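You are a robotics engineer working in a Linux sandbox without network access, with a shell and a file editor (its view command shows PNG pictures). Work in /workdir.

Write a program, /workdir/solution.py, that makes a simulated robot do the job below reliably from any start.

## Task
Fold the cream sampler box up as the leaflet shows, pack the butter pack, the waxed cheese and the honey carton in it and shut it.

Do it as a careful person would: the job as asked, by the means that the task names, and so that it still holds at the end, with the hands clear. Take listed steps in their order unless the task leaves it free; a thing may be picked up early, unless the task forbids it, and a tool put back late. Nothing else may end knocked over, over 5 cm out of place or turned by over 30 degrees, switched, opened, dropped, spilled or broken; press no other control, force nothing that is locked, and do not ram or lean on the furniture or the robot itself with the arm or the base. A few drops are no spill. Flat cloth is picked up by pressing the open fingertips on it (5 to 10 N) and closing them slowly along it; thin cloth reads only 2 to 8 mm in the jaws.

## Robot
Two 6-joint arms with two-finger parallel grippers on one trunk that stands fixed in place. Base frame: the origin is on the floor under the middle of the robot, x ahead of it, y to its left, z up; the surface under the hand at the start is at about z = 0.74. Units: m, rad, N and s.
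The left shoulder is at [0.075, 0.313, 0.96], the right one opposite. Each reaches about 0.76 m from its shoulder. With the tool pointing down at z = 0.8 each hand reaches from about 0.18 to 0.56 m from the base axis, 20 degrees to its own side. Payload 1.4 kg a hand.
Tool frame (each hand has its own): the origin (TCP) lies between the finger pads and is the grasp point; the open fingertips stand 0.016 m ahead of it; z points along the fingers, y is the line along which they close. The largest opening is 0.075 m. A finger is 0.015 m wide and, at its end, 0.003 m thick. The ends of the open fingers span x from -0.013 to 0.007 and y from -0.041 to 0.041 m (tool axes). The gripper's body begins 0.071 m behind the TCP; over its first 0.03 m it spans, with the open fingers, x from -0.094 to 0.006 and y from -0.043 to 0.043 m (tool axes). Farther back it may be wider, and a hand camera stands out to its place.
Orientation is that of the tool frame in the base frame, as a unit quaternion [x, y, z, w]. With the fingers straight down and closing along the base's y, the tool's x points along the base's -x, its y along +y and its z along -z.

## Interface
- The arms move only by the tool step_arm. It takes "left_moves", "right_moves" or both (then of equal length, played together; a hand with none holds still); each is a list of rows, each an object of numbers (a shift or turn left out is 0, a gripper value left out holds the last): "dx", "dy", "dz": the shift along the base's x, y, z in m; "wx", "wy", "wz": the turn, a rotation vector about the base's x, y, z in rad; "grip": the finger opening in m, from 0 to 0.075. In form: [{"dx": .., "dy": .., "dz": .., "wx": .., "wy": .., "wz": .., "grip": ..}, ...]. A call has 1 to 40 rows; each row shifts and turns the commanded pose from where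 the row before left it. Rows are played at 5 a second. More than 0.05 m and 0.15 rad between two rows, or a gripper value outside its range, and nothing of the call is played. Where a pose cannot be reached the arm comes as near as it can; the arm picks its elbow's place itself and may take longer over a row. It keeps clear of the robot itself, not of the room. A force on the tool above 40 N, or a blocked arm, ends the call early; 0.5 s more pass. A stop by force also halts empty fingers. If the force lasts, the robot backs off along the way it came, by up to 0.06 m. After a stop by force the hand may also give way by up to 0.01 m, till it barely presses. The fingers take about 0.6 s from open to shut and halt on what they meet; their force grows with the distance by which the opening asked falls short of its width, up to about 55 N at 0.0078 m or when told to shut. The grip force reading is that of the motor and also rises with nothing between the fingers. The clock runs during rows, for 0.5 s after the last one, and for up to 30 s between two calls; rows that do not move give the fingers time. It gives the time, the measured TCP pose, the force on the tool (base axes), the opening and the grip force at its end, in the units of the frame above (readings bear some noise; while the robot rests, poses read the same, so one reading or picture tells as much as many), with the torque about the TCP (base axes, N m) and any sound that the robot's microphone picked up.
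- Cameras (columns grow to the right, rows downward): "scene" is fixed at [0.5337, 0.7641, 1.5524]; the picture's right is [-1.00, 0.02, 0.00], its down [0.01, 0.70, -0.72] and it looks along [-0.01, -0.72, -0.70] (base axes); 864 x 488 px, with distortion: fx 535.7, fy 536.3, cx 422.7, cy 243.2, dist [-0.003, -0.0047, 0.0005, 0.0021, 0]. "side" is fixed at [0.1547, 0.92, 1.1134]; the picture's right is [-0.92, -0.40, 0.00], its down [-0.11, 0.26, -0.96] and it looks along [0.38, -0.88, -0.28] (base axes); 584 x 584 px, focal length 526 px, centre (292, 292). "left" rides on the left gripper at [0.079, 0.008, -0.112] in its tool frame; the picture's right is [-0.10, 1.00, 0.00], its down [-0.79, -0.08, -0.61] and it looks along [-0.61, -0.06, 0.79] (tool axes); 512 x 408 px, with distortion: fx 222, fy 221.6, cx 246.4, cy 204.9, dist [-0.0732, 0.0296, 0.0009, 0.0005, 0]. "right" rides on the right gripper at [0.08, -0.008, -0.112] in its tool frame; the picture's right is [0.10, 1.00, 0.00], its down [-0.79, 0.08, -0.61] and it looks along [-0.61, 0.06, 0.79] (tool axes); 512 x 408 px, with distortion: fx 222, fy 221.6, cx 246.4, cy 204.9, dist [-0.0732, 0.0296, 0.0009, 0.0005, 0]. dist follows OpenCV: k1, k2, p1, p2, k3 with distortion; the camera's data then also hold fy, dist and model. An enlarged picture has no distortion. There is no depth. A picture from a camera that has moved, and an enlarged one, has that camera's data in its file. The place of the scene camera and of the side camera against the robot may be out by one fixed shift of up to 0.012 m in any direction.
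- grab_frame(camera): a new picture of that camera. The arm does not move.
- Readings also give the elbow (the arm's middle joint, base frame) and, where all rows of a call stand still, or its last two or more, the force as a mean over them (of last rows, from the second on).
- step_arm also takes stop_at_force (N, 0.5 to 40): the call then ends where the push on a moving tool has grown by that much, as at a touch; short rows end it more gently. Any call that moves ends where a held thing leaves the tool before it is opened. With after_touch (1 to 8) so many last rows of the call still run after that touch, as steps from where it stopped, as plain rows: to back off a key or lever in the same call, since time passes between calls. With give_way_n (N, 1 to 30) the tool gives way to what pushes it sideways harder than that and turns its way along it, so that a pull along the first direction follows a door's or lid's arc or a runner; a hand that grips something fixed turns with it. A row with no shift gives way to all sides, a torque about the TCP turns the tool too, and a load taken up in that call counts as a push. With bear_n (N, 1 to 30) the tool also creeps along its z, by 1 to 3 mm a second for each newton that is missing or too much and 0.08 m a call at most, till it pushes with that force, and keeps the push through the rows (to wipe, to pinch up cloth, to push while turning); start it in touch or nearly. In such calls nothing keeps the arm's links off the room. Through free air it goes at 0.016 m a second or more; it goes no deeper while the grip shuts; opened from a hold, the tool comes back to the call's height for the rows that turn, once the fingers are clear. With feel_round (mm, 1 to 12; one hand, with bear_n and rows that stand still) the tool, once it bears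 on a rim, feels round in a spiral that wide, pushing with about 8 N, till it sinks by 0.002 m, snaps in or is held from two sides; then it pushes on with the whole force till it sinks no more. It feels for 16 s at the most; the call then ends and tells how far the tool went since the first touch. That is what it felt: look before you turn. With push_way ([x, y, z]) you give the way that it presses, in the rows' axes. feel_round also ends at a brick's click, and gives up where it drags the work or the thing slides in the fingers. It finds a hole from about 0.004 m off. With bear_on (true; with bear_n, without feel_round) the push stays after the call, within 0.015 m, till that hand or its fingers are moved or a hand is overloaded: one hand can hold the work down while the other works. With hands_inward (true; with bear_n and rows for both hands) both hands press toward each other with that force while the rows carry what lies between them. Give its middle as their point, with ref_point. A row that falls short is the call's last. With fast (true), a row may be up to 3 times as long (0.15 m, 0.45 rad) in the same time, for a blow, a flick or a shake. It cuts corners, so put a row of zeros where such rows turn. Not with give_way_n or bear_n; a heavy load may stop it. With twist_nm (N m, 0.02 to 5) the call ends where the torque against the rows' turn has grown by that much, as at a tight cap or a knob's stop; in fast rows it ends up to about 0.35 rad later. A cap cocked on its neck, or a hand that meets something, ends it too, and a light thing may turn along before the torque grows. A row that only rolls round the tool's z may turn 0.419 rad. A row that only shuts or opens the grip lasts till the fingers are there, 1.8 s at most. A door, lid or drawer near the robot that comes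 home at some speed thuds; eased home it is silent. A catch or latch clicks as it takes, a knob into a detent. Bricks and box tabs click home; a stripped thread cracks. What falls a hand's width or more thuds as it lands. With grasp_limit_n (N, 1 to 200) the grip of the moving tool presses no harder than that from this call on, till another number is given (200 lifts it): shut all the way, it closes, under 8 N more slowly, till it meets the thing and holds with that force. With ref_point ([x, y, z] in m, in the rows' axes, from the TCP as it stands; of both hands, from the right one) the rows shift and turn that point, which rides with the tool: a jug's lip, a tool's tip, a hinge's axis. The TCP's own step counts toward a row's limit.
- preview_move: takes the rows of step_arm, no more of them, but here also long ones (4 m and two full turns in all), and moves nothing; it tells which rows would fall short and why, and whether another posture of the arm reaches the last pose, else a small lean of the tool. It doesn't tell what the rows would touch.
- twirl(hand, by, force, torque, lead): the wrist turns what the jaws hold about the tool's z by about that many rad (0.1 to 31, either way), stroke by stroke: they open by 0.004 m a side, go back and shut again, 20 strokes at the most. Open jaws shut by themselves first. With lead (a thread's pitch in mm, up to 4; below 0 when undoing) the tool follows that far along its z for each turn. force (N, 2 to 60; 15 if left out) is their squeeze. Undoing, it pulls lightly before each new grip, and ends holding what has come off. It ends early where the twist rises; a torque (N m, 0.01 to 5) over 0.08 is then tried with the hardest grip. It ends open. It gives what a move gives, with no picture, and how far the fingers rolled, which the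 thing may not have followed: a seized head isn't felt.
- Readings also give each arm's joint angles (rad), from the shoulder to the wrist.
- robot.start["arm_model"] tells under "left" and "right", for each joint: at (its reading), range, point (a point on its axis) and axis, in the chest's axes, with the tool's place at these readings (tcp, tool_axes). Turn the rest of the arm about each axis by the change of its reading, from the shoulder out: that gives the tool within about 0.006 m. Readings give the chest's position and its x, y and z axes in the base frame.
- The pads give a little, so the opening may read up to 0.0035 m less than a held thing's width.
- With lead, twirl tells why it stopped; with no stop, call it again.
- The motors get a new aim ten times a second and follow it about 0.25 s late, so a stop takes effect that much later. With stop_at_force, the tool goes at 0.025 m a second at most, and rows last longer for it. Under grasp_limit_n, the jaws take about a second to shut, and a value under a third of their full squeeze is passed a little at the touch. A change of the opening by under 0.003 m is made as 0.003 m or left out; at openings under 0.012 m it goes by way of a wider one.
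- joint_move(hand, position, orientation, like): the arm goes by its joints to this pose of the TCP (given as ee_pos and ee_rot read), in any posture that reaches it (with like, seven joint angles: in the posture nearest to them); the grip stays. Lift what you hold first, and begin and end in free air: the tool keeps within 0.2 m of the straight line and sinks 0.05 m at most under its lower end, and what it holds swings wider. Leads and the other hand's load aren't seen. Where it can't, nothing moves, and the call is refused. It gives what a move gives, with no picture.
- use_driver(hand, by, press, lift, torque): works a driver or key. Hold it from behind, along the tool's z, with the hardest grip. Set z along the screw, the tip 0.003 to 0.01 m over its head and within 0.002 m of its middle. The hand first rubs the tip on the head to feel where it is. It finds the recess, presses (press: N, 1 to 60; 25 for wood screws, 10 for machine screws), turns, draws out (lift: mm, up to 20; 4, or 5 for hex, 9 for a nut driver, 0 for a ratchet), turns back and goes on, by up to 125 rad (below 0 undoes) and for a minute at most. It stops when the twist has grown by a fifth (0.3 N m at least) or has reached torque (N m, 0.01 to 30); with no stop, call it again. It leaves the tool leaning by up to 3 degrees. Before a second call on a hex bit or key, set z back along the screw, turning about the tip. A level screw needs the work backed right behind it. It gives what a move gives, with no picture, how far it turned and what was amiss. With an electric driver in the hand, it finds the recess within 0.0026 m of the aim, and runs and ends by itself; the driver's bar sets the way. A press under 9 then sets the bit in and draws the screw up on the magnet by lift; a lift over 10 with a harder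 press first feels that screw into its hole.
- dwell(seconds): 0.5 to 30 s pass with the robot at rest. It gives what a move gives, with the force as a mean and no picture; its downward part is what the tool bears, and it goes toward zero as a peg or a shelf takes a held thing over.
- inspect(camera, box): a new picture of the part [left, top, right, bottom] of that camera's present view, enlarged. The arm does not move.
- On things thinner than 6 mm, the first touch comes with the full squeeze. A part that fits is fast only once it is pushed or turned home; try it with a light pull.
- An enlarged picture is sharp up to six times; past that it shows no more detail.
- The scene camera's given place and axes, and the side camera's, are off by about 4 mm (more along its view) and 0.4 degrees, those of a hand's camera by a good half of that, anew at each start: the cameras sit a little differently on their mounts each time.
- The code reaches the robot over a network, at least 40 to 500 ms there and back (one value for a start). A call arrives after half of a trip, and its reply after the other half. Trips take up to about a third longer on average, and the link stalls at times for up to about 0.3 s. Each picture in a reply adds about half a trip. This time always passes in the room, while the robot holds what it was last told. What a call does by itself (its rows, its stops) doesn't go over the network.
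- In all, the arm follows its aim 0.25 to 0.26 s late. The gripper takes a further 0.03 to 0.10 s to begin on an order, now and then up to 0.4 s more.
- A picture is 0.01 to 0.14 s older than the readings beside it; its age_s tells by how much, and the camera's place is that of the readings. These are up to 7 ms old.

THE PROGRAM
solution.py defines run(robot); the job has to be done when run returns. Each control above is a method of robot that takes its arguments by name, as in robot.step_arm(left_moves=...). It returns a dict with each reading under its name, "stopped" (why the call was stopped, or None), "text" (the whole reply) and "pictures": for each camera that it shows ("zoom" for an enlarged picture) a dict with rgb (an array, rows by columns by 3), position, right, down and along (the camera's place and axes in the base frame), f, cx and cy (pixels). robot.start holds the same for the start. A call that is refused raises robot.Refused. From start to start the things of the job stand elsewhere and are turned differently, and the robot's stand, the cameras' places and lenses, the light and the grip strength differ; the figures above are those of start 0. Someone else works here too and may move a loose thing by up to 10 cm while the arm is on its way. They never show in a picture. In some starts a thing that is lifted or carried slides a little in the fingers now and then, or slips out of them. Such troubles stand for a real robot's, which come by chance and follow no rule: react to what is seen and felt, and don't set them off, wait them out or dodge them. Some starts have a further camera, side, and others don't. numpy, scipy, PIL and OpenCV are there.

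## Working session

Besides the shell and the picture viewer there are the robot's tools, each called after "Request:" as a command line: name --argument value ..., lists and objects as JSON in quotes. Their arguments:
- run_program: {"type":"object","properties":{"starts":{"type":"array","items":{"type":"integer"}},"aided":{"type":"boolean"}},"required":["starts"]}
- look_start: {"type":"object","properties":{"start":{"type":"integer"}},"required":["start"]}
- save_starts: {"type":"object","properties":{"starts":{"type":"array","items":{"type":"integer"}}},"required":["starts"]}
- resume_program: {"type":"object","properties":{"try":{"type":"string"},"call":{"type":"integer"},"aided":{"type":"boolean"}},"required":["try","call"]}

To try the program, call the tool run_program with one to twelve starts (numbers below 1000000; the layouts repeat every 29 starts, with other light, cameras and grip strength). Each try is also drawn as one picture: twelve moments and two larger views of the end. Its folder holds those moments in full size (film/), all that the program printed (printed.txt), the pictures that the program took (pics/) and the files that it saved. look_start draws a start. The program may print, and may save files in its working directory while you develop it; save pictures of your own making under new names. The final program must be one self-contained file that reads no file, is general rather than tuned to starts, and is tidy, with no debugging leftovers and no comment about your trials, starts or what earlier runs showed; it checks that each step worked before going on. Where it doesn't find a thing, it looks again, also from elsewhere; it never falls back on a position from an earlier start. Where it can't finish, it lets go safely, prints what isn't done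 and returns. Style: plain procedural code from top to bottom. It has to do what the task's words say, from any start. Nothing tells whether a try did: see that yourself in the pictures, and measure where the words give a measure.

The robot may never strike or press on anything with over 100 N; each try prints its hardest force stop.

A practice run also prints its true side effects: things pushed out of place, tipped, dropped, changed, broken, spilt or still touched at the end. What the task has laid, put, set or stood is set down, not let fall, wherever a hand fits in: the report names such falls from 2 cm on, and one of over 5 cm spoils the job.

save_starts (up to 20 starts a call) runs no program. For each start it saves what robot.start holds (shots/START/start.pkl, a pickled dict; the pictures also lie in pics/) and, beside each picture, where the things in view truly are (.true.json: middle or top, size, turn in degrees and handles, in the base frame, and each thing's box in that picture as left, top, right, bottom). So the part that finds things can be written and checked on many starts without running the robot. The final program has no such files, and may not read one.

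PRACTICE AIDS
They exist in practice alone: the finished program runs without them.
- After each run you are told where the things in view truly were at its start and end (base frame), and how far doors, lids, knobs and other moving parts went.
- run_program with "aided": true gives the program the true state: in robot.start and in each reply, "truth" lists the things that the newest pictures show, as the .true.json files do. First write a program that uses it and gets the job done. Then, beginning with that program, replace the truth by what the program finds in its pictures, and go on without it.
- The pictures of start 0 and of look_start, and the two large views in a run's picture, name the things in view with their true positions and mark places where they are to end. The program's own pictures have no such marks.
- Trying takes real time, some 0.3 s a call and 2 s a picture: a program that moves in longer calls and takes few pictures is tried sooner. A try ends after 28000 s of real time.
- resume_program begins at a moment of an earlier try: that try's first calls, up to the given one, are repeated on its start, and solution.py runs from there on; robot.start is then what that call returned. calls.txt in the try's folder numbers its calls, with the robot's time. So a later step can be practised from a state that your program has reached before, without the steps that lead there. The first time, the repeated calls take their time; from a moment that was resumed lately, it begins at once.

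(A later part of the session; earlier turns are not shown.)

```bash
cd /workdir; ls; ls v v/parts v/snap; wc -l v/parts/*.py; cat v/parts/4_fold.py
```

```text
pics
runs
shots
solution.py
start0
v
w
v:
__pycache__
an1.py
an2.py
an3.py
an4.py
build.sh
cal0.pkl
cal1.pkl
cal13.pkl
cal3.pkl
cal8.pkl
dev.py
exp.py
fake.py
fits.pkl
main.py
off1.py
off2.py
off3.py
parts
sh.py
snap
sum.py
vis0.py

v/parts:
1_arm.py
2_see.py
3_prepare.py
4_fold.py
5_lid.py
9_run.py

v/snap:
076.py
main_089.py
main_093.py
main_094.py
  341 v/parts/1_arm.py
  339 v/parts/2_see.py
  268 v/parts/3_prepare.py
  279 v/parts/4_fold.py
  185 v/parts/5_lid.py
   58 v/parts/9_run.py
 1470 total
def carry_box(goal):
    """Take the box by its right wall, and slide it round to a place and heading."""
    start, spot = S.box, np.array([-38, -103, 28])
    stand_by('left')
    travel('right', at(spot + 40 * UP, DOWN, 38))
    move('right', [at(spot)], step=15)
    pinch('right', 'right wall')
    angle, path = wrap(goal[2] - start[2]), []
    for part in np.linspace(0, 1, 13):
        # The lid must have swung clear of what stands beyond it before the box moves away from the robot.
        ahead = part ** 3 if goal[0] > start[0] else 1 - (1 - part) ** 3
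        S.box = start + (ahead * (goal[0] - start[0]), part * (goal[1] - start[1]), part * angle)
        path.append(at(spot, DOWN))
    move('right', path + 2 * WAIT + [at(grip=36)] + 2 * WAIT + [at(spot + 60 * UP)])


def turn_box(goal):
    for _ in range(4):
        watch_box('right')
        if np.linalg.norm(S.box[:2] - goal[:2]) < 18 and abs(wrap(S.box[2] - goal[2])) < 6:
            return
        carry_box(goal)
    raise Trouble('the box does not come to its place')


# ---------------------------------------------------------------- folding the tray

CROSSWISE = np.array([360.0, -50, 90])
FRONT = np.array([-66.5, 0, 1.5])
BEFORE_FRONT = -130 * U


def expect(hand, angles, tolerance, target=MIDDLE):
    """Look whether creases have come to rest at about these angles."""
    S.creases.update(angles)
    watch_box(hand, angles, target)
    for name, angle in angles.items():
        if abs(S.creases[name] - angle) > tolerance:
            raise Trouble(f'the {name} stands at {S.creases[name]:.0f} degrees')


def pinch(hand, name, least=1, most=5):
    move(hand, [way(grip=0)] + 3 * WAIT)
    if not least < width(hand) < most:
        raise Trouble(f'the {name} is not in the fingers')


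def hold_down(hand, point, toward, tilt, force):
    """Pin the card to the table with the shut fingertips, the hand leaning out of the other one's way."""
    stand_by(OTHER[hand])
    travel(hand, at(point + 15 * UP, lean(toward, tilt, across(toward)), 0))
    move(hand, [at(point + 3 * UP, push=-3 * UP), at(push=-force * UP)], step=6, ramp=6)


def prise_up(hand, edge, out, length, top):
    """Start a crease: set one fingertip against the panel's edge, pin the card with the other, and roll the hand."""
    level = across(out)
    stand_by(OTHER[hand])
    travel(hand, at(edge + 9 * out + 12 * UP, lean(out, 7, level), 75, finger=out))
    move(hand, [at(edge + 9 * out, push=-2 * UP, finger=out), at(edge - 2 * out, push=-1.5 * out - 2 * UP, finger=out)]
         + WAIT, step=5)
    pin = (fingertip(hand) - 75 * out) * (1, 1, 0) + 3 * UP
    move(hand, [at(pin, lean(out, 5, level), push=-21 * UP, finger=-out)], ramp=5)
    move(hand, [at(pin, grip=65, finger=-out)] + 2 * WAIT, grasp_limit_n=14)
    path = []
    for angle in top * np.linspace(0, 1, 11) ** 1.7:
        span = 75 * out + length * (swing(out, UP, angle) - out) - 3 * UP
        slope = np.degrees(np.arctan2(span[2], span @ out))
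        path.append(at(pin, lean(out, -slope, level), np.linalg.norm(span) - 10,
                       -np.interp(angle, (20, 45), (21, 15)) * UP, -out))
    move(hand, path)
    move(hand, [at(pin, grip=75, finger=-out)] + WAIT + [at(push=ZERO), at(pin + 15 * out + 60 * UP, finger=-out)],
         ramp=7, grasp_limit_n=200)


def slip_under(hand, hinge, out, radius):
    travel(hand, at(hinge + (radius + 35) * out + 20 * UP, lean(out, 45, across(out)), 0))
    move(hand, [at(hinge + (radius + 30) * out + 4 * UP), at(hinge + radius * out + 4 * UP, push=-out)], step=8)


def sweep(hand, hinge, out, radius, top, most, seconds=2):
    """Carry a panel over from behind, pushing the harder the more it lags, until an angle or a force is reached."""
    def behind(angle, force):
        return at(hinge + radius * swing(out, UP, angle), push=force * swing(UP, -out, angle - 10))

    reached, force = 10, 3
    for _ in range(20):
        goal = min(reached + 22, top)
        move(hand, [behind(goal, force)] + WAIT, step=7)
        arm = fingertip(hand) - hinge
        reached = np.degrees(np.arctan2(max(arm[2], 0), arm @ out))
        force = max(force + 0.2 * radius * np.radians(goal - reached), 0)
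        if reached > top - 3 or force > most:
            break
    call('dwell', seconds=seconds)
    move(hand, [behind(angle, 0) for angle in np.linspace(reached, 60, 6)] + [at(hinge + 65 * out + 65 * UP)], ramp=6)


def bear(point, turn, grip, finger, least, most):
    """Lead a finger of the right hand to a point against a load, pushing the harder the more it lags; give the lag."""
    push = yaw(-S.box[2]) @ S.aim['right'].push
    for _ in range(3):
        move('right', [at(point, turn, grip, push, finger)] + WAIT, step=8, ramp=1.5)
        lag = point - fingertip('right')
        push = np.clip(push + (0.13, 0, 0.4) * lag, least, most)
        if abs(lag[0]) < 2 and abs(lag[2]) < 4:
            break
    return lag


def fold_side(hand):
    """Fold a side wall far past upright, and farther if need be, until it springs back to just short of upright."""
    name, out = hand + ' side', SIGN[hand] * V
    watch_box(OTHER[hand], [name])
    if S.creases[name] < 14:
        prise_up(hand, 152.5 * out, out, 51, 50)
        expect(OTHER[hand], {name: 22}, 11)
    for top in (149, 156):
        if S.creases[name] < 84:
            hold_down(OTHER[hand], -45 * out, -out, 22, 20)
            slip_under(hand, 101.5 * out + 1.5 * UP, out, 38)
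            sweep(hand, 101.5 * out + 1.5 * UP, out, 38, top, 11, 25)
            expect(hand, {name: 87}, 16)


def wall_axes(side, angle):
    """The foot of a side wall that stands at an angle, the way up along it and the way in from it."""
    out = SIGN[side] * V
    return 101.5 * out + 1.5 * UP, swing(out, UP, angle), swing(UP, -out, angle)


def twist_ear(hand, side, end, start, facing):
    """Pinch an ear from above and twist it in; the hand's camera faces along the ear or against it."""
    def on_ear(angle, wall=85, rise=0, grip=None):
        foot, up, inward = wall_axes(side, wall)
        along, fingers = swing(end, inward, angle), wall_axes(side, max(wall, 78))
        heading = facing * swing(end, fingers[2], angle)
        return at(foot + 63 * end + (33 + 5 * facing) * along + 27 * up + rise * fingers[1],
                  np.c_[heading, np.cross(heading, fingers[1]), -fingers[1]], grip)

    wall = S.creases[side + ' side']
    travel(hand, on_ear(start, wall, 50, 50))
    move(hand, [on_ear(start, wall)], step=20)
    move(hand, [on_ear(start, grip=0)], step=4)
    pinch(hand, 'ear')
    move(hand, [on_ear(angle) for angle in np.linspace(start, 150, 13)] + 4 * WAIT)
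    move(hand, [on_ear(angle) for angle in np.linspace(150, 85, 6)] + [at(grip=25)] + WAIT + [on_ear(85, rise=60)])


def fold_back_ear(hand):
    """Twist a back ear in, then squeeze it flat on its wall, so that it rests past square and clears the back wall."""
    name, out = hand + ' back ear', SIGN[hand] * V
    watch_box(OTHER[hand], [name])
    hold_down(OTHER[hand], -25 * U - 45 * out, -out, 22, 14)
    if S.creases[name] < 55:
        twist_ear(hand, hand, U, S.creases[name], -1)
    foot, up, inward = wall_axes(hand, 80)
    wall = foot + 21 * up + 30 * U
    astride = wall + 12 * inward
    travel(hand, at(astride + 70 * U, np.c_[-U, -SIGN[hand] * inward, -up], 48))
    move(hand, [at(astride)] + WAIT, step=12)
    move(hand, [at(wall + 2.5 * inward, grip=0)] + 8 * WAIT, step=3)
    squeezed = width(hand)
    move(hand, [at(astride + 4 * U, grip=48), at(astride + 30 * U + 50 * up)], step=8)
    expect(hand, {name: 96}, 25)
    if squeezed < 5:
        raise Trouble(f'the {name} was not caught')


def fold_front_ear(side):
    """Twist a front ear in, to rest a little short of square, so that the front wall will take it along."""
    name = side + ' front ear'
    watch_box('left', [name])
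    if S.creases[name] < 55:
        hold_down('left', 135 * U, U, 25, 14)
        twist_ear('right', side, -U, S.creases[name], -SIGN[side])
        expect('right', {name: 79}, 25)


def on_front(wall, inner, reach, outside=0):
    """A point on the inner wall, for the slopes of the front wall and of the inner wall."""
    return FRONT + 53 * swing(-U, UP, wall) + reach * swing(-U, UP, inner) + outside * swing(-U, UP, inner - 90)


def front_turn(angle):
    return lean(-U, angle, across(U))


def raise_front():
    """Pinch the inner wall, which stands a little off the table, and carry the front wall upright by it."""
    travel('right', at(FRONT - 125 * U + 30 * UP, front_turn(58), 40, finger=-U))
    move('right', [at(FRONT - 120 * U + 3 * UP, finger=-U), at(FRONT - 80 * U + 3 * UP, push=1.5 * U, finger=-U)], step=7)
    move('right', [at(on_front(0, 45, 28), front_turn(45), 0, ZERO)], step=6)
    pinch('right', 'inner wall')

    def carried(angle, push):
        return at(on_front(angle, 45 + 0.68 * angle, 28), front_turn(45 - 0.68 * angle), push=push)

    S.creases.update({'front wall': 37, 'wall top': 30})
    move('right', [carried(angle, U - UP) for angle in range(10, 91, 10)] + 3 * WAIT)
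    move('right', [carried(angle, ZERO) for angle in (75, 60, 45)] + [at(on_front(42, 62, 28), front_turn(28), 14)])


def crease_wall_top():
    """Grip right down to the front wall and twist the wall top well over, or the next crease would take its share."""
    def twisted(wall, inner, force=0, grip=None):
        return at(FRONT + 50 * swing(-U, UP, wall), front_turn(90 - inner), grip, -force * UP)

    move('right', [twisted(42, 55)] + WAIT, step=8)
    move('right', [at(grip=0)] + 5 * WAIT, grasp_limit_n=35)
    move('right', [twisted(*stage) for stage in ((30, 58, 2), (18, 62, 4), (6, 68, 7), (2, 90, 9), (2, 118, 9))] + WAIT, step=8)
    call('dwell', seconds=12)
    S.creases.update({'front wall': 12, 'wall top': 64})
    move('right', [twisted(10, 102, 3), twisted(20, 86), twisted(20, 86, grip=18)] + WAIT + [at(on_front(20, 86, 75))],
         step=12, grasp_limit_n=200)


def on_inner_wall(droop):
    return FRONT + 53 * UP + 7 * U + 37 * swing(U, -UP, droop)


def roll_inner_wall():
    """Push the front wall upright with one finger, and roll the hand so that the other bears the inner wall down."""
    start = S.creases['front wall']
    travel('right', at(on_front(start, start, 25, 8), front_turn(55), 68, finger=-U))
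    move('right', [at(on_front(start, start, -9, 5), finger=-U)], step=8)
    for angle in np.linspace(start, 93, 6)[1:]:
        outer = on_front(angle, angle, np.interp(angle, (55, 90), (-10, -15)))
        bear(outer, front_turn(55), 68, -U, (0, 0, -2), (5, 0, 1))
    move('right', [at(outer, grip=grip, finger=-U) for grip in np.linspace(68, 50, 6)])
    for droop in range(-35, 36, 10):
        span = on_inner_wall(droop) - on_front(90, 90, np.interp(droop, (-35, -5), (-15, -24)))
        turn = front_turn(np.degrees(np.arctan2(span[2], span[0])))
        lag = bear(on_inner_wall(droop), turn, np.linalg.norm(span), U, (0, 0, -20), (5, 0, -1))
        if np.linalg.norm(lag) > 13:
            raise Trouble('the inner wall does not go down')
    move('right', [at(on_inner_wall(droop), front_turn(0), grip, 2 * U - force * UP, U)
                   for droop, grip, force in ((45, 35, 13), (55, 30, 12), (65, 24, 10), (75, 18, 8))] + WAIT, step=5)


def seat_tabs():
    """Pinch both walls, harder and then lighter, and bear down, so that the tabs creep to their slots and drop in."""
    move('right', [at(FRONT + 4 * U + 17 * UP, push=-2 * UP)], step=8)
    for force in (7, 10, 13, 16, 20, 26, 40, 26, 20, 14, 9, 5):
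        if S.heard.count('click') < 2:
            move('right', [at(grip=0)] + 2 * WAIT + [at(push=-min(1.4 * force, 20) * UP)] + 2 * WAIT, grasp_limit_n=force)
    move('right', [at(grip=30, push=ZERO)] + 2 * WAIT + [at(FRONT + 4 * U + 100 * UP)], ramp=8, grasp_limit_n=200)
    S.creases.update({'wall top': 70, 'inner wall': 90})


def click_tabs():
    travel('right', at(FRONT + 10 * U + 72 * UP, front_turn(0), 0))
    move('right', 2 * WAIT + [at(FRONT + 11 * U + 54 * UP, push=-4 * UP), at(push=-28 * UP)] + 2 * WAIT, step=6, ramp=2)
    move('right', [at(push=ZERO), at(FRONT + 10 * U + 100 * UP)], ramp=8)


def fold_front():
    """Raise the front wall, roll the inner wall over the ears and lock its tabs in the floor."""
    watch_box('right', ['front wall'], BEFORE_FRONT)
    fresh = S.creases['wall top'] < 50 and S.creases['front wall'] < 22
    if fresh:
        watch_box('left', ['wall top'])
    if fresh and S.creases['front wall'] + S.creases['wall top'] < 11:
        prise_up('right', -171.5 * U + 30 * V, -U, 54, 56)
        expect('left', {'wall top': 20}, 14)
    if S.creases['front wall'] < 78:
        hold_down('left', 5 * U + 32 * V, U, 33, 20)
        if fresh:
            raise_front()
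            crease_wall_top()
        roll_inner_wall()
    else:
        travel('right', at(FRONT + 6 * U + 65 * UP, front_turn(0), 34))
    seat_tabs()
    expect('right', {'front wall': 89}, 11, BEFORE_FRONT)
    click_tabs()
    S.creases.update({name: 89 for name in CREASES if name.endswith(('side', 'front ear', 'top', 'inner wall'))})
    if S.heard.count('click') < 2:
        raise Trouble('the tabs have not clicked home')
```

```bash
cd /workdir; cat v/parts/1_arm.py
```

```text
"""Fold the cream sampler box, pack the butter, the cheese and the honey in it, and shut it.

Lengths are in mm, forces in N and turns in degrees (joints in rad). The room frame has the axes of the base,
with heights counted from the table top. The box frame lies in the middle of the box's floor, with U toward the
lid and V to the left of that. The arms are soft, so a push is made by aiming past the place that is touched.
"""
import re
from types import SimpleNamespace as Record

import cv2
import numpy as np
from scipy.optimize import least_squares
from scipy.spatial.transform import Rotation

HANDS = ('left', 'right')
OTHER = {'left': 'right', 'right': 'left'}
SIGN = {'left': 1, 'right': -1}
U, V, UP = np.eye(3)
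ZERO = np.zeros(3)
TABLE = np.array([0, 0, 740.0])
DOWN = np.diag([-1.0, 1.0, -1.0])
TIP = np.array([-3.0, 0.0, 16.0])

JOINTS = [0, 1, 3, 4, 5, 6]
STIFFNESS = np.array([80, 76, 67, 9.2, 9.2, 10]) * 1e3
FLEX = np.array([0, 0.6, 2.4, 8, 8.5, 0]) * 1e-6
# How an arm differs from its readings: joint offsets, flex, shift and tilt of its mount, and of its camera.
IDEAL = np.zeros(24)
USUAL = np.r_[np.zeros(6), np.ones(6), np.zeros(12)]
SPREAD = np.r_[[0.02] * 3, [0.05] * 3, [0.4] * 6, 12, 5, 6, 0.01, 0.02, 0.005, [2.2] * 3, [0.003] * 3]

S = Record()


class Trouble(Exception):
    """A step did not go as planned."""


# ---------------------------------------------------------------- turns and frames

def rotation(vector):
    return Rotation.from_rotvec(vector).as_matrix()


def rotation_vector(matrix):
    return Rotation.from_matrix(matrix).as_rotvec()


def yaw(angle):
    return rotation(UP * np.radians(angle))


def wrap(angle, period=360):
    return (angle + period / 2) % period - period / 2


def swing(first, second, angle):
    """The direction that lies `angle` from the first direction toward the second."""
    return first * np.cos(np.radians(angle)) + second * np.sin(np.radians(angle))


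def lean(toward, angle, turn):
    """The tool's turn with its upper end leant toward a level direction."""
    return rotation(np.cross(UP, toward) * np.radians(angle)) @ turn


def to_room(point):
    return np.r_[S.box[:2], 0] + yaw(S.box[2]) @ point


def to_box(point):
    return yaw(-S.box[2]) @ (point - np.r_[S.box[:2], 0])


def across(direction):
    """Fingers down and closing along a direction of the box, with the camera on the robot's side."""
    closing = direction * np.sign((yaw(S.box[2]) @ direction)[1])
    return np.c_[np.cross(UP, closing), closing, -UP]


# ---------------------------------------------------------------- the arms

def read_arm_model(hand):
    model = S.robot.start['arm_model'][hand]
    chest = np.array(S.robot.start['chest position']) * 1000 - TABLE
    return Record(points=np.array(model['point'])[JOINTS] * 1000 + chest, axes=np.array(model['axis'])[JOINTS],
                  angles=np.array(model['at'])[JOINTS], limits=np.array(model['range'])[JOINTS].T,
                  tcp=np.array(model['tcp']) * 1000 + chest,
                  turn=Rotation.from_matrix(np.array(model['tool_axes']).T).as_matrix())


def links(hand, angles):
    """Joint points, joint axes, tool point and tool turn of the ideal arm."""
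    arm = S.arm[hand]
    turn, shift, points, axes = np.eye(3), ZERO, [], []
    for point, axis, step in zip(arm.points, arm.axes, rotation(arm.axes * (angles - arm.angles)[:, None])):
        points.append(turn @ point + shift)
        axes.append(turn @ axis)
        shift, turn = shift + turn @ (point - step @ point), turn @ step
    return np.array(points), np.array(axes), turn @ arm.tcp + shift, turn @ arm.turn


def tool_pose(hand, angles, errors, offset=ZERO):
    """Place of a point of the tool, the tool's turn and the Jacobian, for motor angles and the arm's errors."""
    points, axes, tcp, turn = links(hand, angles)
    masses = np.array([points[1] + points[2], points[2] + points[3], points[5] + tcp]) / 2
    weights = np.array([[10, 10, 12], [10, 10, 12], [0, 10, 12], [0, 0, 12], [0, 0, 12], [0, 0, 0]])
    load = np.sum(axes * np.cross(weights @ masses - weights.sum(1)[:, None] * points, -UP), 1)
    points, axes, tcp, turn = links(hand, angles + errors[:6] + errors[6:12] * FLEX * load)
    point, tilt = tcp + turn @ offset, rotation(errors[15:18])
    jacobian = np.vstack([np.cross(axes, point - points).T, axes.T])
    return points[0] + errors[12:15] + tilt @ (point - points[0]), tilt @ turn, jacobian


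def solve_arm(hand, point, turn, angles, errors, offset=ZERO, margin=0.05):
    """Motor angles that put the tool's point in place, turned as nearly as they can; and the turn they miss."""
    low, high = S.arm[hand].limits + margin * np.array([[1, 1, 11, 1, 1, 1], [-1] * 6])
    scale = np.array([1, 1, 1, 30, 30, 30])
    angles = np.clip(angles, low, high)
    for _ in range(40):
        now, now_turn, jacobian = tool_pose(hand, angles, errors, offset)
        miss = np.r_[point - now, rotation_vector(turn @ now_turn.T)]
        rows, wanted = jacobian * scale[:, None], miss * scale
        damping = (2 + 60 * np.linalg.norm(wanted)) * np.eye(6)
        change, free = np.zeros(6), np.ones(6, bool)
        for _ in range(4):
            some = rows * free
            change += np.linalg.solve(some.T @ some + damping, some.T @ (wanted - rows @ change))
            allowed = np.clip(change, np.maximum(low - angles, -0.3), np.minimum(high - angles, 0.3))
            if (allowed == change).all():
                break
            free &= allowed == change
            change = allowed * ~free
        angles = angles + allowed
        if abs(allowed).max() < 1e-4:
            break
    return angles, np.degrees(np.linalg.norm(miss[3:])) + np.linalg.norm(miss[:3])


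def out_of_reach(hand, point, turn):
    """By about how many degrees the hand would miss a pose of its fingertips."""
    return solve_arm(hand, point, turn, np.array([0, 0.5, 1.4, 1.2, 1.57, 0]), S.errors[hand], TIP)[1]


def call(control, **arguments):
    S.reading = getattr(S.robot, control)(**arguments)
    S.heard += str(S.reading.get('heard') or '')
    return S.reading


def camera_place(shot):
    return (np.array(shot['position']) * 1000 - TABLE,
            Rotation.from_matrix(np.c_[shot['right'], shot['down'], shot['along']]).as_matrix())


def read_mount(hand):
    """Place and axes of a hand's camera in its tool frame, as the robot gives them."""
    (tcp, turn), (eye, axes) = read_pose(hand), camera_place(S.robot.start['pictures'][hand])
    return turn.T @ (eye - tcp), turn.T @ axes


def read_pose(hand):
    return (np.array(S.reading[hand + '_ee_pos']) * 1000 - TABLE,
            Rotation.from_quat(S.reading[hand + '_ee_rot']).as_matrix())


def motor_angles(hand, pose=None):
    """The motor angles at which the ideal arm has a pose, or else the pose that was last read."""
    near = np.array(S.reading[hand + '_joint angles'])[JOINTS]
    return solve_arm(hand, *(pose or read_pose(hand)), near, IDEAL, margin=0)[0]


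def width(hand):
    return S.reading[hand + '_width'] * 1000


def finger_offset(jaw, grip):
    return TIP + V * jaw * grip / 2


def fingertip(hand):
    """Where the fingertip that is being guided truly is, in the box frame."""
    aim = S.aim[hand]
    offset, angles = finger_offset(aim.jaw, aim.grip), motor_angles(hand)
    jacobian = tool_pose(hand, angles, S.errors[hand], offset)[2]
    return to_box(tool_pose(hand, angles - FLEX * (aim.push @ jacobian[:3]), S.errors[hand], offset)[0])


# ---------------------------------------------------------------- moving

def way(point=None, turn=None, grip=None, push=None, finger=ZERO):
    """A way point of the fingertips in the room; with `finger`, of the one fingertip that lies on that side."""
    return Record(point=point, turn=turn, grip=grip, push=push, finger=finger)


def at(point=None, turn=None, grip=None, push=None, finger=ZERO):
    """A way point given in the box frame."""
    axes = yaw(S.box[2])
    return way(None if point is None else to_room(point), None if turn is None else axes @ turn, grip,
               None if push is None else axes @ push, axes @ finger)


WAIT = [way()]


def aim_at_motors(hand, angles, grip):
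    """Take up that the hand is now told to be at these motor angles."""
    tcp, turn, _ = tool_pose(hand, angles, S.errors[hand])
    S.aim[hand] = Record(tcp=tcp, turn=turn, grip=grip, push=ZERO, jaw=0, angles=angles,
                         sent=tool_pose(hand, angles, IDEAL)[:2])


def leg(aim, goal):
    """Start and end of the stretch from an aim to a way point; what the way point leaves out stays."""
    turn = aim.turn if goal.turn is None else goal.turn
    jaw = aim.jaw if goal.point is None else np.sign(round(turn[:, 1] @ goal.finger, 3))
    start = aim.tcp + aim.turn @ finger_offset(jaw, aim.grip)
    return Record(aim=aim, jaw=jaw, start=start, shift=ZERO if goal.point is None else goal.point - start,
                  spin=rotation_vector(turn @ aim.turn.T), grip=0 if goal.grip is None else goal.grip - aim.grip,
                  push=ZERO if goal.push is None else goal.push - aim.push)


def aim_along(hand, stretch, part, angles):
    """The aim at a part of a stretch, with the pose that must be sent to be there and to push as wanted."""
    point, turn = stretch.start + part * stretch.shift, rotation(part * stretch.spin) @ stretch.aim.turn
    grip, push = stretch.aim.grip + part * stretch.grip, stretch.aim.push + part * stretch.push
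    offset = finger_offset(stretch.jaw, grip)
    angles, _ = solve_arm(hand, point, turn, angles, S.errors[hand], offset)
    reached, _, jacobian = tool_pose(hand, angles, S.errors[hand], offset)
    if np.linalg.norm(reached - point) > 5:
        raise Trouble(f'the {hand} hand cannot reach there')
    wound = np.clip(angles + push @ jacobian[:3] / STIFFNESS, *(S.arm[hand].limits + [[0.03], [-0.03]]))
    return Record(tcp=point - turn @ offset, turn=turn, grip=grip, push=push, jaw=stretch.jaw, angles=angles,
                  sent=links(hand, wound)[2:])


def rows_between(before, after):
    """For each hand, the rows that lead from one aim to the next."""
    steps = {hand: np.r_[(after[hand].sent[0] - before[hand].sent[0]) / 1000,
                         rotation_vector(after[hand].sent[1] @ before[hand].sent[1].T)] for hand in HANDS}
    pieces = 1 + int(max(max(np.linalg.norm(step[:3]) / 0.048, np.linalg.norm(step[3:]) / 0.148)
                         for step in steps.values()))
    return {hand: pieces * [dict(zip(('dx', 'dy', 'dz', 'wx', 'wy', 'wz'), (steps[hand] / pieces).tolist()),
                                 grip=float(np.clip(after[hand].grip, 0, 75)) / 1000)] for hand in HANDS}


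def play(plan, hands, options):
    """Lead the hands through a list of aims. Card that slides out of the fingers is no reason to stop."""
    while plan:
        rows, reached, before = {hand: [] for hand in HANDS}, [], S.aim
        for number, aims in enumerate(plan):
            more = rows_between(before, aims)
            if len(reached) + len(more['left']) > 40:
                break
            rows = {hand: rows[hand] + more[hand] for hand in HANDS}
            reached, before = reached + [number] * len(more['left']), aims
        reply = call('step_arm', **{hand + '_moves': rows[hand] for hand in hands}, **options)
        short = {key: value for key, value in reply.items() if 'reach' in key}
        ended = reply['stopped'] or ''.join(short.values())
        row = re.search(r'row (\d+)', ended)
        done = reached[int(row[1]) - 1 if row else -1]
        S.aim = dict(plan[done])
        for hand in HANDS:
            if reply['stopped'] or any(key.startswith(hand) for key in short):
                aim_at_motors(hand, motor_angles(hand), width(hand))
                S.adrift.add(hand)
        if ended and (S.carrying or 'held thing' not in ended):
            raise Trouble(ended)
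        plan, hands = (plan[done:], HANDS) if ended else (plan[done + 1:], hands)


def move(hand, path, other=(), step=30, ramp=3, **options):
    """Lead a hand through way points, and the other hand in time with it; at most `step` and `ramp` a row."""
    paths = {hand: list(path), OTHER[hand]: list(other)} if other else {hand: list(path)}
    aims, plan = S.aim, []
    for index in range(max(map(len, paths.values()))):
        stretches = {name: leg(aims[name], (paths[name][index:] + WAIT)[0]) for name in paths}
        count = int(np.ceil(max(max(np.linalg.norm(s.shift) / step, np.linalg.norm(s.spin) / 0.13,
                                    np.linalg.norm(s.push) / ramp, 1) for s in stretches.values())))
        for row in range(1, count + 1):
            aims = aims | {name: aim_along(name, stretches[name], row / count, aims[name].angles) for name in paths}
            plan.append(aims)
    play(plan, list(paths), options)


def travel(hand, goal, height=None):
    """Go to a way point through free air: up, over the box, and down."""
    aim = S.aim[hand]
    height = box_height() + 55 if height is None else height
    start = aim.tcp + aim.turn @ TIP
    start, end = np.r_[start[:2], max(start[2], height)], np.r_[goal.point[:2], max(goal.point[2], height)]
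    path = [way(push=ZERO)] * bool(aim.push.any()) + [way(start)]
    if hand in S.adrift:
        move(hand, path, ramp=7)
        reset_arm(hand)
        return travel(hand, goal, height)
    if np.linalg.norm(rotation_vector(goal.turn @ aim.turn.T)) > 1.7:
        middle = (start + end) / 2
        outward = middle - S.arm[hand].points[0]
        path.append(way(middle, yaw(np.degrees(np.arctan2(outward[1], outward[0]))) @ DOWN))
    move(hand, path + [way(end, goal.turn, goal.grip, finger=goal.finger), goal], step=40, ramp=7)


def rest_place(hand):
    return np.array([290, SIGN[hand] * 340, 230.0])


def stand_by(hand):
    if np.linalg.norm(S.aim[hand].tcp - rest_place(hand)) > 40:
        travel(hand, way(rest_place(hand), DOWN))


def reset_arm(hand):
    """Bring a hand to its place of rest by its joints, after which it is known what it has been told."""
    angles, _ = solve_arm(hand, rest_place(hand), DOWN, np.array([0, 0.5, 1.4, 1.2, 1.57, 0]), IDEAL, TIP)
    _, _, tcp, turn = links(hand, angles)
    call('joint_move', hand=hand, position=((tcp + TABLE) / 1000).tolist(),
         orientation=Rotation.from_matrix(turn).as_quat().tolist(), like=np.insert(angles, 2, 0).tolist())
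    aim_at_motors(hand, angles, width(hand))
    S.adrift.discard(hand)


def let_go():
    """Open the hands and draw them out along their fingers, the one that holds the card down last."""
    S.carrying = False
    for hand in sorted(HANDS, key=lambda name: -width(name) - S.aim[name].tcp[2] / 100):
        for _ in range(3):
            try:
                grip = min(width(hand) + 30, 75) if width(hand) > 1 else 0
                move(hand, [way(push=ZERO), way(grip=grip)] + 2 * WAIT, ramp=7, grasp_limit_n=200)
                aim = S.aim[hand]
                point = aim.tcp + aim.turn @ TIP
                if point[2] < 200:
                    point = point - 60 * aim.turn[:, 2]
                    move(hand, [way(point), way(np.r_[point[:2], max(point[2], box_height() + 40, 120)])], step=20)
                break
            except Trouble:
                continue
    for hand in sorted(HANDS, key=lambda name: -SIGN[name] * S.aim[name].tcp[1]):
        reset_arm(hand)
```

```bash
cd /workdir; cat v/parts/2_see.py
```

```text
# ---------------------------------------------------------------- the box as a chain of panels

def band(u0, v0, u1, v1):
    return [(u0, -v0), (u1, -v1), (u1, v1), (u0, v0)]


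def mirrored(outline, along, side):
    return [(along * u, side * v) for u, v in outline]


def list_panels():
    """For each panel of the blank: its parent, a point of its crease, the way into it, and its outlines."""
    wall = [(-63, 101.5), (63, 101.5), (63, 152), (-63, 152)]
    ear = [(63, 104), (121.3, 104), (121.3, 139.5), (102, 150.1), (63, 150.1)]
    wing = [(124, 97.3), (125.7, 105), (131.8, 114.1), (140.9, 122.1), (155, 131.4), (170, 139.3), (215.8, 139.3),
            (231.8, 97.3)]
    tab = [(-171.5, 39), (-174.5, 40), (-174.5, 71), (-171.5, 72)]
    panels = {'floor': (None, ZERO, U, [band(-66.5, 101.5, 66.5, 101.5)]),
              'front wall': ('floor', -66.5 * U, -U, [band(-66.5, 101.5, -117.5, 101.5)]),
              'wall top': ('front wall', -117.5 * U, -U, [band(-117.5, 98.5, -124.3, 98.5)]),
              'inner wall': ('wall top', -124.3 * U, -U, [band(-124.3, 98.5, -171.5, 95.5), tab, mirrored(tab, 1, -1)]),
              'back wall': ('floor', 66.5 * U, U, [band(66.5, 101, 117.8, 101)]),
              'lid': ('back wall', 117.8 * U, U, [band(117.8, 97.3, 240, 97.3)]),
              'flap': ('lid', 240 * U, U, [band(240, 92, 281.5, 80)])}
    for name, side in SIGN.items():
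        panels[name + ' side'] = ('floor', side * 101.5 * V, side * V, [mirrored(wall, 1, side)])
        panels[name + ' front ear'] = (name + ' side', -63 * U, -U, [mirrored(ear, -1, side)])
        panels[name + ' back ear'] = (name + ' side', 63 * U, U, [mirrored(ear, 1, side)])
        panels[name + ' wing'] = ('lid', side * 97.3 * V, side * V, [mirrored(wing, 1, side)])
    return panels


def list_rim():
    """Points along all outlines in the middle of the card, with their outward directions, panels and outlines."""
    rim = []
    outlines = [(number, np.c_[outline, np.full(len(outline), 1.5)])
                for number, panel in enumerate(PANELS.values()) for outline in panel[3]]
    for piece, (number, corners) in enumerate(outlines):
        for first, second in zip(corners, np.roll(corners, -1, 0)):
            length = np.linalg.norm(second - first)
            outward = np.cross(second - first, UP) / length
            outward *= np.sign(outward @ (first - corners.mean(0)))
            count = max(int(length / 4), 1)
            rim += [(first + (second - first) * (i + 0.5) / count, outward, number, piece) for i in range(count)]
    points, outward, panel, piece = map(np.array, zip(*rim))
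    return Record(points=points, outward=outward, panel=panel, piece=piece, outlines=outlines)


PANELS = list_panels()
CREASES = list(PANELS)[1:]
RIM = list_rim()


def place_panels(box, creases):
    """Turn and shift of each panel in the room; and for each crease a point, its axis and the panels it carries."""
    turns, shifts, hinges = {'floor': yaw(box[2])}, {'floor': np.r_[box[:2], 0]}, {}
    for number, name in enumerate(CREASES, 1):
        parent, point, inward, _ = PANELS[name]
        point, axis = point + 1.5 * UP, np.cross(inward, UP)
        fold = rotation(axis * np.radians(creases[name]))
        turns[name] = turns[parent] @ fold
        shifts[name] = shifts[parent] + turns[parent] @ (point - fold @ point)
        hinges[name] = (turns[parent] @ point + shifts[parent], turns[parent] @ axis, [])
        while name != 'floor':
            hinges[name][2].append(number)
            name = PANELS[name][0]
    return np.array(list(turns.values())), np.array(list(shifts.values())), hinges


def panel_corners(box, creases):
    turns, shifts, _ = place_panels(box, creases)
    return [corners @ turns[number].T + shifts[number] for number, corners in RIM.outlines]


def box_height():
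    return max(40, np.vstack(panel_corners(S.box, S.creases))[:, 2].max())


# ---------------------------------------------------------------- pictures of the hand cameras

APEX = np.array([4.7, 0, 15])
CELL = 3
PLAN_ORIGIN = np.array([0, -630])
PLAN = np.dstack([*np.meshgrid(np.arange(0, 930, CELL), np.arange(-630, 630, CELL)), np.zeros((420, 310))])


def picture(hand):
    """A picture without distortion, its colours scaled by those of the red table, and how the camera sits."""
    shot = S.robot.grab_frame(camera=hand)['pictures'][hand]
    lens = np.array([[shot['f'], 0, shot['cx']], [0, shot.get('fy', shot['f']), shot['cy']], [0, 0, 1]])
    even = np.array([[shot['f'], 0, shot['cx']], [0, shot['f'], shot['cy']], [0, 0, 1]])
    image = cv2.undistort(shot['rgb'], lens, np.array(shot.get('dist', np.zeros(5)), float), None, even)
    red, green, blue = cv2.split(cv2.GaussianBlur(image.astype(np.float32), (0, 0), 0.8) + 1)
    warm, pale = green / red, blue / green
    reddish = (warm > 0.42) & (warm < 0.68) & (pale > 0.74) & (red > 35)
    if reddish.sum() > 5000:
        S.tint[hand] = (0.56 / np.median(warm[reddish]), 0.875 / np.median(pale[reddish]), np.median(red[reddish]))
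    warm, pale, bright = warm * S.tint[hand][0], pale * S.tint[hand][1], red / S.tint[hand][2]
    eye, axes = camera_place(shot)
    turn = axes @ S.mount[hand][1].T
    view = Record(hand=hand, angles=motor_angles(hand, (eye - turn @ S.mount[hand][0], turn)),
                  focal=shot['f'], centre=even[:2, 2], mount=S.mount[hand],
                  green=cv2.GaussianBlur(image[..., 1].astype(np.float32), (0, 0), 0.6),
                  warm=warm, pale=pale, bright=bright,
                  table=(warm > 0.42) & (warm < 0.66) & (pale > 0.76) & (bright > 0.25),
                  card=(warm > 0.76) & (pale > 0.68) & (bright > 0.85))
    view.eye, view.axes = camera_pose(view, S.errors[hand])
    view.apex = find_apex(view)
    return view


def camera_pose(view, errors):
    tcp, turn, _ = tool_pose(view.hand, view.angles, errors)
    return tcp + turn @ (view.mount[0] + errors[18:21]), turn @ rotation(errors[21:24]) @ view.mount[1]


def look(hand, eye, target, roll=0):
    """Take a picture with the fingertips at `eye` and `target` well in view."""
    back = eye - target
    level = np.linalg.norm(back[:2]) + 1e-6
    turn = lean(np.r_[back[:2], 0] / level, np.degrees(np.arctan2(level, back[2])), yaw(roll) @ DOWN)
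    travel(hand, way(eye, turn @ rotation(V * np.radians(9)), 0))
    move(hand, 2 * WAIT)
    return picture(hand)


def project(view, points):
    local = (points - view.eye) @ view.axes
    return view.focal * local[..., :2] / np.maximum(local[..., 2:], 5) + view.centre


def on_level(view, pixels, height=0):
    rays = np.c_[(pixels - view.centre) / view.focal, np.ones(len(pixels))] @ view.axes.T
    return view.eye + rays * (height - view.eye[2]) / np.minimum(rays[:, 2:], -1e-3)


def sample(image, pixels):
    pixels = pixels.astype(np.float32)
    return cv2.remap(image.astype(np.float32), pixels[..., 0], pixels[..., 1], cv2.INTER_LINEAR)


def find_apex(view):
    """The pixel where the shut fingers end, or None where the background hides it."""
    left, top = np.int32(view.focal * apex_direction(view, IDEAL) + view.centre) - (11, 11)
    window = np.s_[top:top + 26, left:left + 23]
    rows, columns = np.nonzero((view.warm[window] > 0.72) & (view.bright[window] < 0.8))
    if len(rows) < 10 or rows.min() == 0 or np.ptp(columns[rows < rows.min() + 4]) > 9:
        return None
    return np.array([left + columns[rows < rows.min() + 4].mean(), top + rows.min()])


def apex_direction(view, errors):
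    local = (APEX - view.mount[0] - errors[18:21]) @ rotation(errors[21:24]) @ view.mount[1]
    return local[:2] / local[2]


def evidence(view):
    """1 where card is seen against the table, -1 where the table itself is seen, and 0 elsewhere."""
    table = cv2.morphologyEx(view.table.astype(np.uint8), cv2.MORPH_OPEN, np.ones((5, 5)))
    inside = np.zeros_like(table)
    if table.any():
        cv2.fillConvexPoly(inside, cv2.convexHull(cv2.findNonZero(table)), 1)
    ahead = on_level(view, np.indices(table.shape)[::-1].reshape(2, -1).T)[:, 0].reshape(table.shape)
    return (view.card & (inside > 0) & (ahead > S.near) & (ahead < S.far)).astype(np.float32) - view.table


def shadow(eye, box, creases):
    """The part of the plan of the table that the box hides from a camera."""
    hidden = np.zeros(PLAN.shape[:2], np.uint8)
    for corners in panel_corners(box, creases):
        spots = eye[:2] + (corners[:, :2] - eye[:2]) * eye[2] / np.maximum(eye[2] - corners[:, 2:], 20)
        cv2.fillConvexPoly(hidden, np.int32((spots - PLAN_ORIGIN) / CELL * 8), 1, shift=3)
    return hidden


def match_outline(view, plan, headings, scope):
    """For each heading, the place within `scope` of the last one where the box's outline fits best; best first."""
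    matches, border = [], scope // CELL
    padded = np.pad(plan, border)
    for heading in headings:
        hidden = shadow(view.eye, np.r_[S.box[:2], heading], S.creases).astype(np.float32)
        pattern = hidden - 0.9 * cv2.GaussianBlur(hidden, (0, 0), 4)
        _, score, _, place = cv2.minMaxLoc(cv2.matchTemplate(padded, pattern, cv2.TM_CCORR))
        matches.append((score, np.r_[S.box[:2] + (np.array(place) - border) * CELL, heading]))
    return [box for _, box in sorted(matches, key=lambda match: -match[0])]


def match_creases(view, plan, loose):
    """Set each loose crease to the angle, near the expected one, that best explains what is hidden."""
    expected = dict(S.creases)
    for name in 2 * list(loose):
        S.creases[name] = max(np.r_[expected[name], 0:125:5], key=lambda angle: (
            plan[shadow(view.eye, S.box, {**S.creases, name: angle}) > 0].sum() - 0.6 * abs(angle - expected[name])))


def outline_in_picture(view, turns, shifts):
    """The rim points that stand out against the background: panels, places, pixels and outward directions."""
    turn = turns[RIM.panel]
    points = np.einsum('nij,nj->ni', turn, RIM.points) + shifts[RIM.panel]
    outward = np.einsum('nij,nj->ni', turn, RIM.outward)
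    face = turn[:, :, 2] * np.sign(np.sum(turn[:, :, 2] * (view.eye - points), 1))[:, None]
    ahead = (points - view.eye) @ view.axes[:, 2] > 40
    covered = np.zeros(view.green.shape, np.uint8)
    faces = project(view, np.array([points + 1.5 * face, points - 1.5 * face]))
    for piece in range(len(RIM.outlines)):
        corners = faces[:, ahead & (RIM.piece == piece)].reshape(-1, 2)
        if len(corners) > 4:
            cv2.fillConvexPoly(covered, cv2.convexHull(np.int32(corners * 8)), 1, shift=3)
    outer = face * np.where(np.sum(outward * (view.eye - points), 1) > 0, -1, 1)[:, None]
    points = points + 1.5 * outer
    pixels = project(view, points)
    along = project(view, points + np.cross(outward, face)) - pixels
    length = np.linalg.norm(along, axis=1) + 1e-9
    normal = along[:, ::-1] * [1, -1] / length[:, None]
    normal *= np.sign(np.sum(normal * (project(view, points + outward + outer) - pixels), 1))[:, None]
    free = sample(covered, np.array([pixels + 2.5 * normal, pixels + 4 * normal])).max(0) == 0
    keep = ahead & free & (pixels > 3).all(1) & (pixels < np.array(covered.shape[::-1]) - 4).all(1)
    return RIM.panel[keep], points[keep], pixels[keep], normal[keep], np.minimum(length[keep], 1)


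def find_edges(view, pixels, normal, scope):
    """How far along each normal the nearest step from card to table lies, and whether there is one."""
    steps = np.arange(-scope - 3, scope + 4)
    line = pixels[:, None] + normal[:, None] * steps[:, None]
    green = sample(view.green, line)
    fall = green[:, 1:-3] - green[:, 3:-1]
    before, peak, after = fall[:, :-2], fall[:, 1:-1], fall[:, 2:]
    edge = ((sample(view.table, line)[:, 6:] > 0.5) & (sample(view.card, line)[:, :-6] > 0.5)
            & (peak >= np.maximum(before, after)) & (peak > 12))
    offset = steps[3:-3] + 0.25 + 0.5 * (before - after) / np.minimum(before - 2 * peak + after, -1e-3)
    nearest = np.arange(len(pixels)), np.argmin(np.where(edge, abs(steps[3:-3]), 1e3), 1)
    return np.where(edge[nearest], offset[nearest], 0), edge[nearest]


def fit_outline(view, seen, box, creases, spread, scopes):
    """Fit the camera's pose, the box's place and its creases to the edges in a picture, each within its spread."""
    change, fitted = np.zeros(9 + len(CREASES)), Record(**vars(view))
    for scope in scopes:
        fitted.eye, fitted.axes = view.eye + change[:3], rotation(change[3:6]) @ view.axes
        fitted.box = box + change[6:9]
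        fitted.creases = {name: creases[name] + more for name, more in zip(CREASES, change[9:])}
        turns, shifts, hinges = place_panels(fitted.box, fitted.creases)
        panel, points, pixels, normal, length = outline_in_picture(fitted, turns, shifts)
        if len(points) < 20:
            return Record(share=0, count=0)
        offset, found = find_edges(view, pixels, normal, scope)
        depth = (points - fitted.eye) @ fitted.axes[:, 2:]
        slope = np.c_[normal * view.focal, -np.sum(normal * (pixels - view.centre), 1)] / depth @ fitted.axes.T
        hinged = [(np.r_[fitted.box[:2], 0], UP, range(len(PANELS)))] + [hinges[name] for name in CREASES]
        jacobian = np.c_[-slope, np.cross(slope, points - fitted.eye), slope[:, :2], np.radians(np.array(
            [np.cross(points - point, slope) @ axis * np.isin(panel, moved) for point, axis, moved in hinged]).T)]
        noise = max(scope / 3, 1)
        weight = found * length / (noise ** 2 + offset ** 2)
        fitted.information = jacobian.T @ (jacobian * weight[:, None])
        change = change + np.linalg.solve(fitted.information + np.diag(spread ** -2.0),
                                          jacobian.T @ (weight * offset) - change / spread ** 2)
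    telling = (abs(sample(seen, np.array([pixels - 3 * normal, pixels + 3 * normal]))) > 0.5).all(0)
    fitted.count = np.sum(found & (abs(offset) < 1.5))
    fitted.share = fitted.count / max(np.sum(telling | found), 1)
    return fitted


def locate_blank(view, headings, scope):
    """The camera's pose against the flat blank, found with the arm's errors still unknown; or None."""
    seen = evidence(view)
    spread = np.r_[[12] * 3, [0.06] * 3, [1e-4] * (3 + len(CREASES))]
    boxes = match_outline(view, sample(seen, project(view, PLAN)), headings, scope)[:5] if scope else [S.box]
    fits = [fit_outline(view, seen, box, S.creases, spread, (40, 40, 30, 30, 20, 20, 12, 12, 8, 6, 4, 3, 3, 3))
            for box in boxes]
    best = max(fits, key=lambda fit: fit.count)
    return best if best.share > 0.85 and best.count > 60 else None


def locate_box(view, loose=()):
    """Take the box's place and its creases from a picture; tell whether it was found."""
    seen = evidence(view)
    plan = sample(seen, project(view, PLAN))
    before = S.box, dict(S.creases)
    S.box = match_outline(view, plan, S.box[2] + np.arange(-36, 37, 4), 130)[0]
    match_creases(view, plan, loose)
    sprung = [name for name in CREASES if S.creases[name] > 8 and name not in ('wall top', 'inner wall')]
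    spread = np.r_[[0.7] * 3, [0.002] * 3, 10, 10, 4,
                   [12 if name in loose else 4.5 if name in sprung else 0.5 for name in CREASES]]
    fit = fit_outline(view, seen, S.box, S.creases, spread, (12, 12, 8, 8, 6, 4, 3, 3, 3))
    found = fit.share > 0.7 and fit.count > 50
    S.box, S.creases = (fit.box, fit.creases) if found else before
    return found


# ---------------------------------------------------------------- the things to be packed

def block(length, breadth):
    return np.array([(x * length / 2, y * breadth / 2, z) for x in (-1, 1) for y in (-1, 1) for z in (0, 32)])


WHEEL = np.array([radius * swing(U, V, angle) + z * UP for angle in range(0, 360, 15)
                  for radius, z in ((24, 0), (27.5, 8), (27.5, 24), (24, 32))])
# Shape, the width that is gripped, the turn that leaves it alike, the grip force, and its ratio of green to red.
ITEMS = {'butter pack': Record(shape=block(80, 46), width=46, period=180, force=12, warm=(0.8, 1.2)),
         'waxed cheese': Record(shape=WHEEL, width=55, period=15, force=12, warm=(0, 0.4)),
         'honey carton': Record(shape=block(54, 54), width=54, period=90, force=20, warm=(0.5, 0.86))}


def item_corners(name, place):
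    return ITEMS[name].shape @ yaw(place[2]).T + np.r_[place[:2], 0]


def coloured(view, name):
    """The pixels that are as red, or as yellow, as a thing."""
    return (view.warm < 0.4 if name == 'waxed cheese' else (view.warm > 0.42) & (view.pale < 0.68)) & (view.bright > 0.3)


def item_patches(view, name):
    """Outlines, in pixels, of the patches on the table that have a thing's colour and about its size."""
    low, high = ITEMS[name].warm
    _, patches, sizes, _ = cv2.connectedComponentsWithStats(coloured(view, name).astype(np.uint8))
    for number in np.flatnonzero(sizes[1:, cv2.CC_STAT_AREA] > 80) + 1:
        outline = cv2.convexHull(cv2.findNonZero(np.uint8(patches == number)))[:, 0].astype(float)
        ground = on_level(view, outline, 32)
        middle = (ground.min(0) + ground.max(0)) / 2
        tone, area = np.percentile(view.warm[patches == number], 80), cv2.contourArea(np.float32(ground[:, :2]))
        if S.near < middle[0] < 750 and abs(middle[1]) < 620 and low < tone < high and 1200 < area < 9000:
            yield outline, middle


def locate_item(view, name):
    """Place and heading of a thing that is wholly in view, and by how much its shape misses; or None."""
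    directions = np.array([swing(U, V, angle)[:2] for angle in range(0, 360, 15)]).T
    fits = []
    for outline, middle in item_patches(view, name):
        extent = (outline @ directions).max(0) + 0.2
        scale = np.linalg.norm(middle - view.eye) / view.focal
        for heading in range(0, ITEMS[name].period, 45):
            fit = least_squares(lambda place: scale * (
                (project(view, item_corners(name, place)) @ directions).max(0) - extent), np.r_[middle[:2], heading])
            fits.append((fit.x, np.sqrt(np.mean(fit.fun ** 2))))
    return min((fit for fit in fits if fit[1] < 3), key=lambda fit: fit[1], default=None)
```

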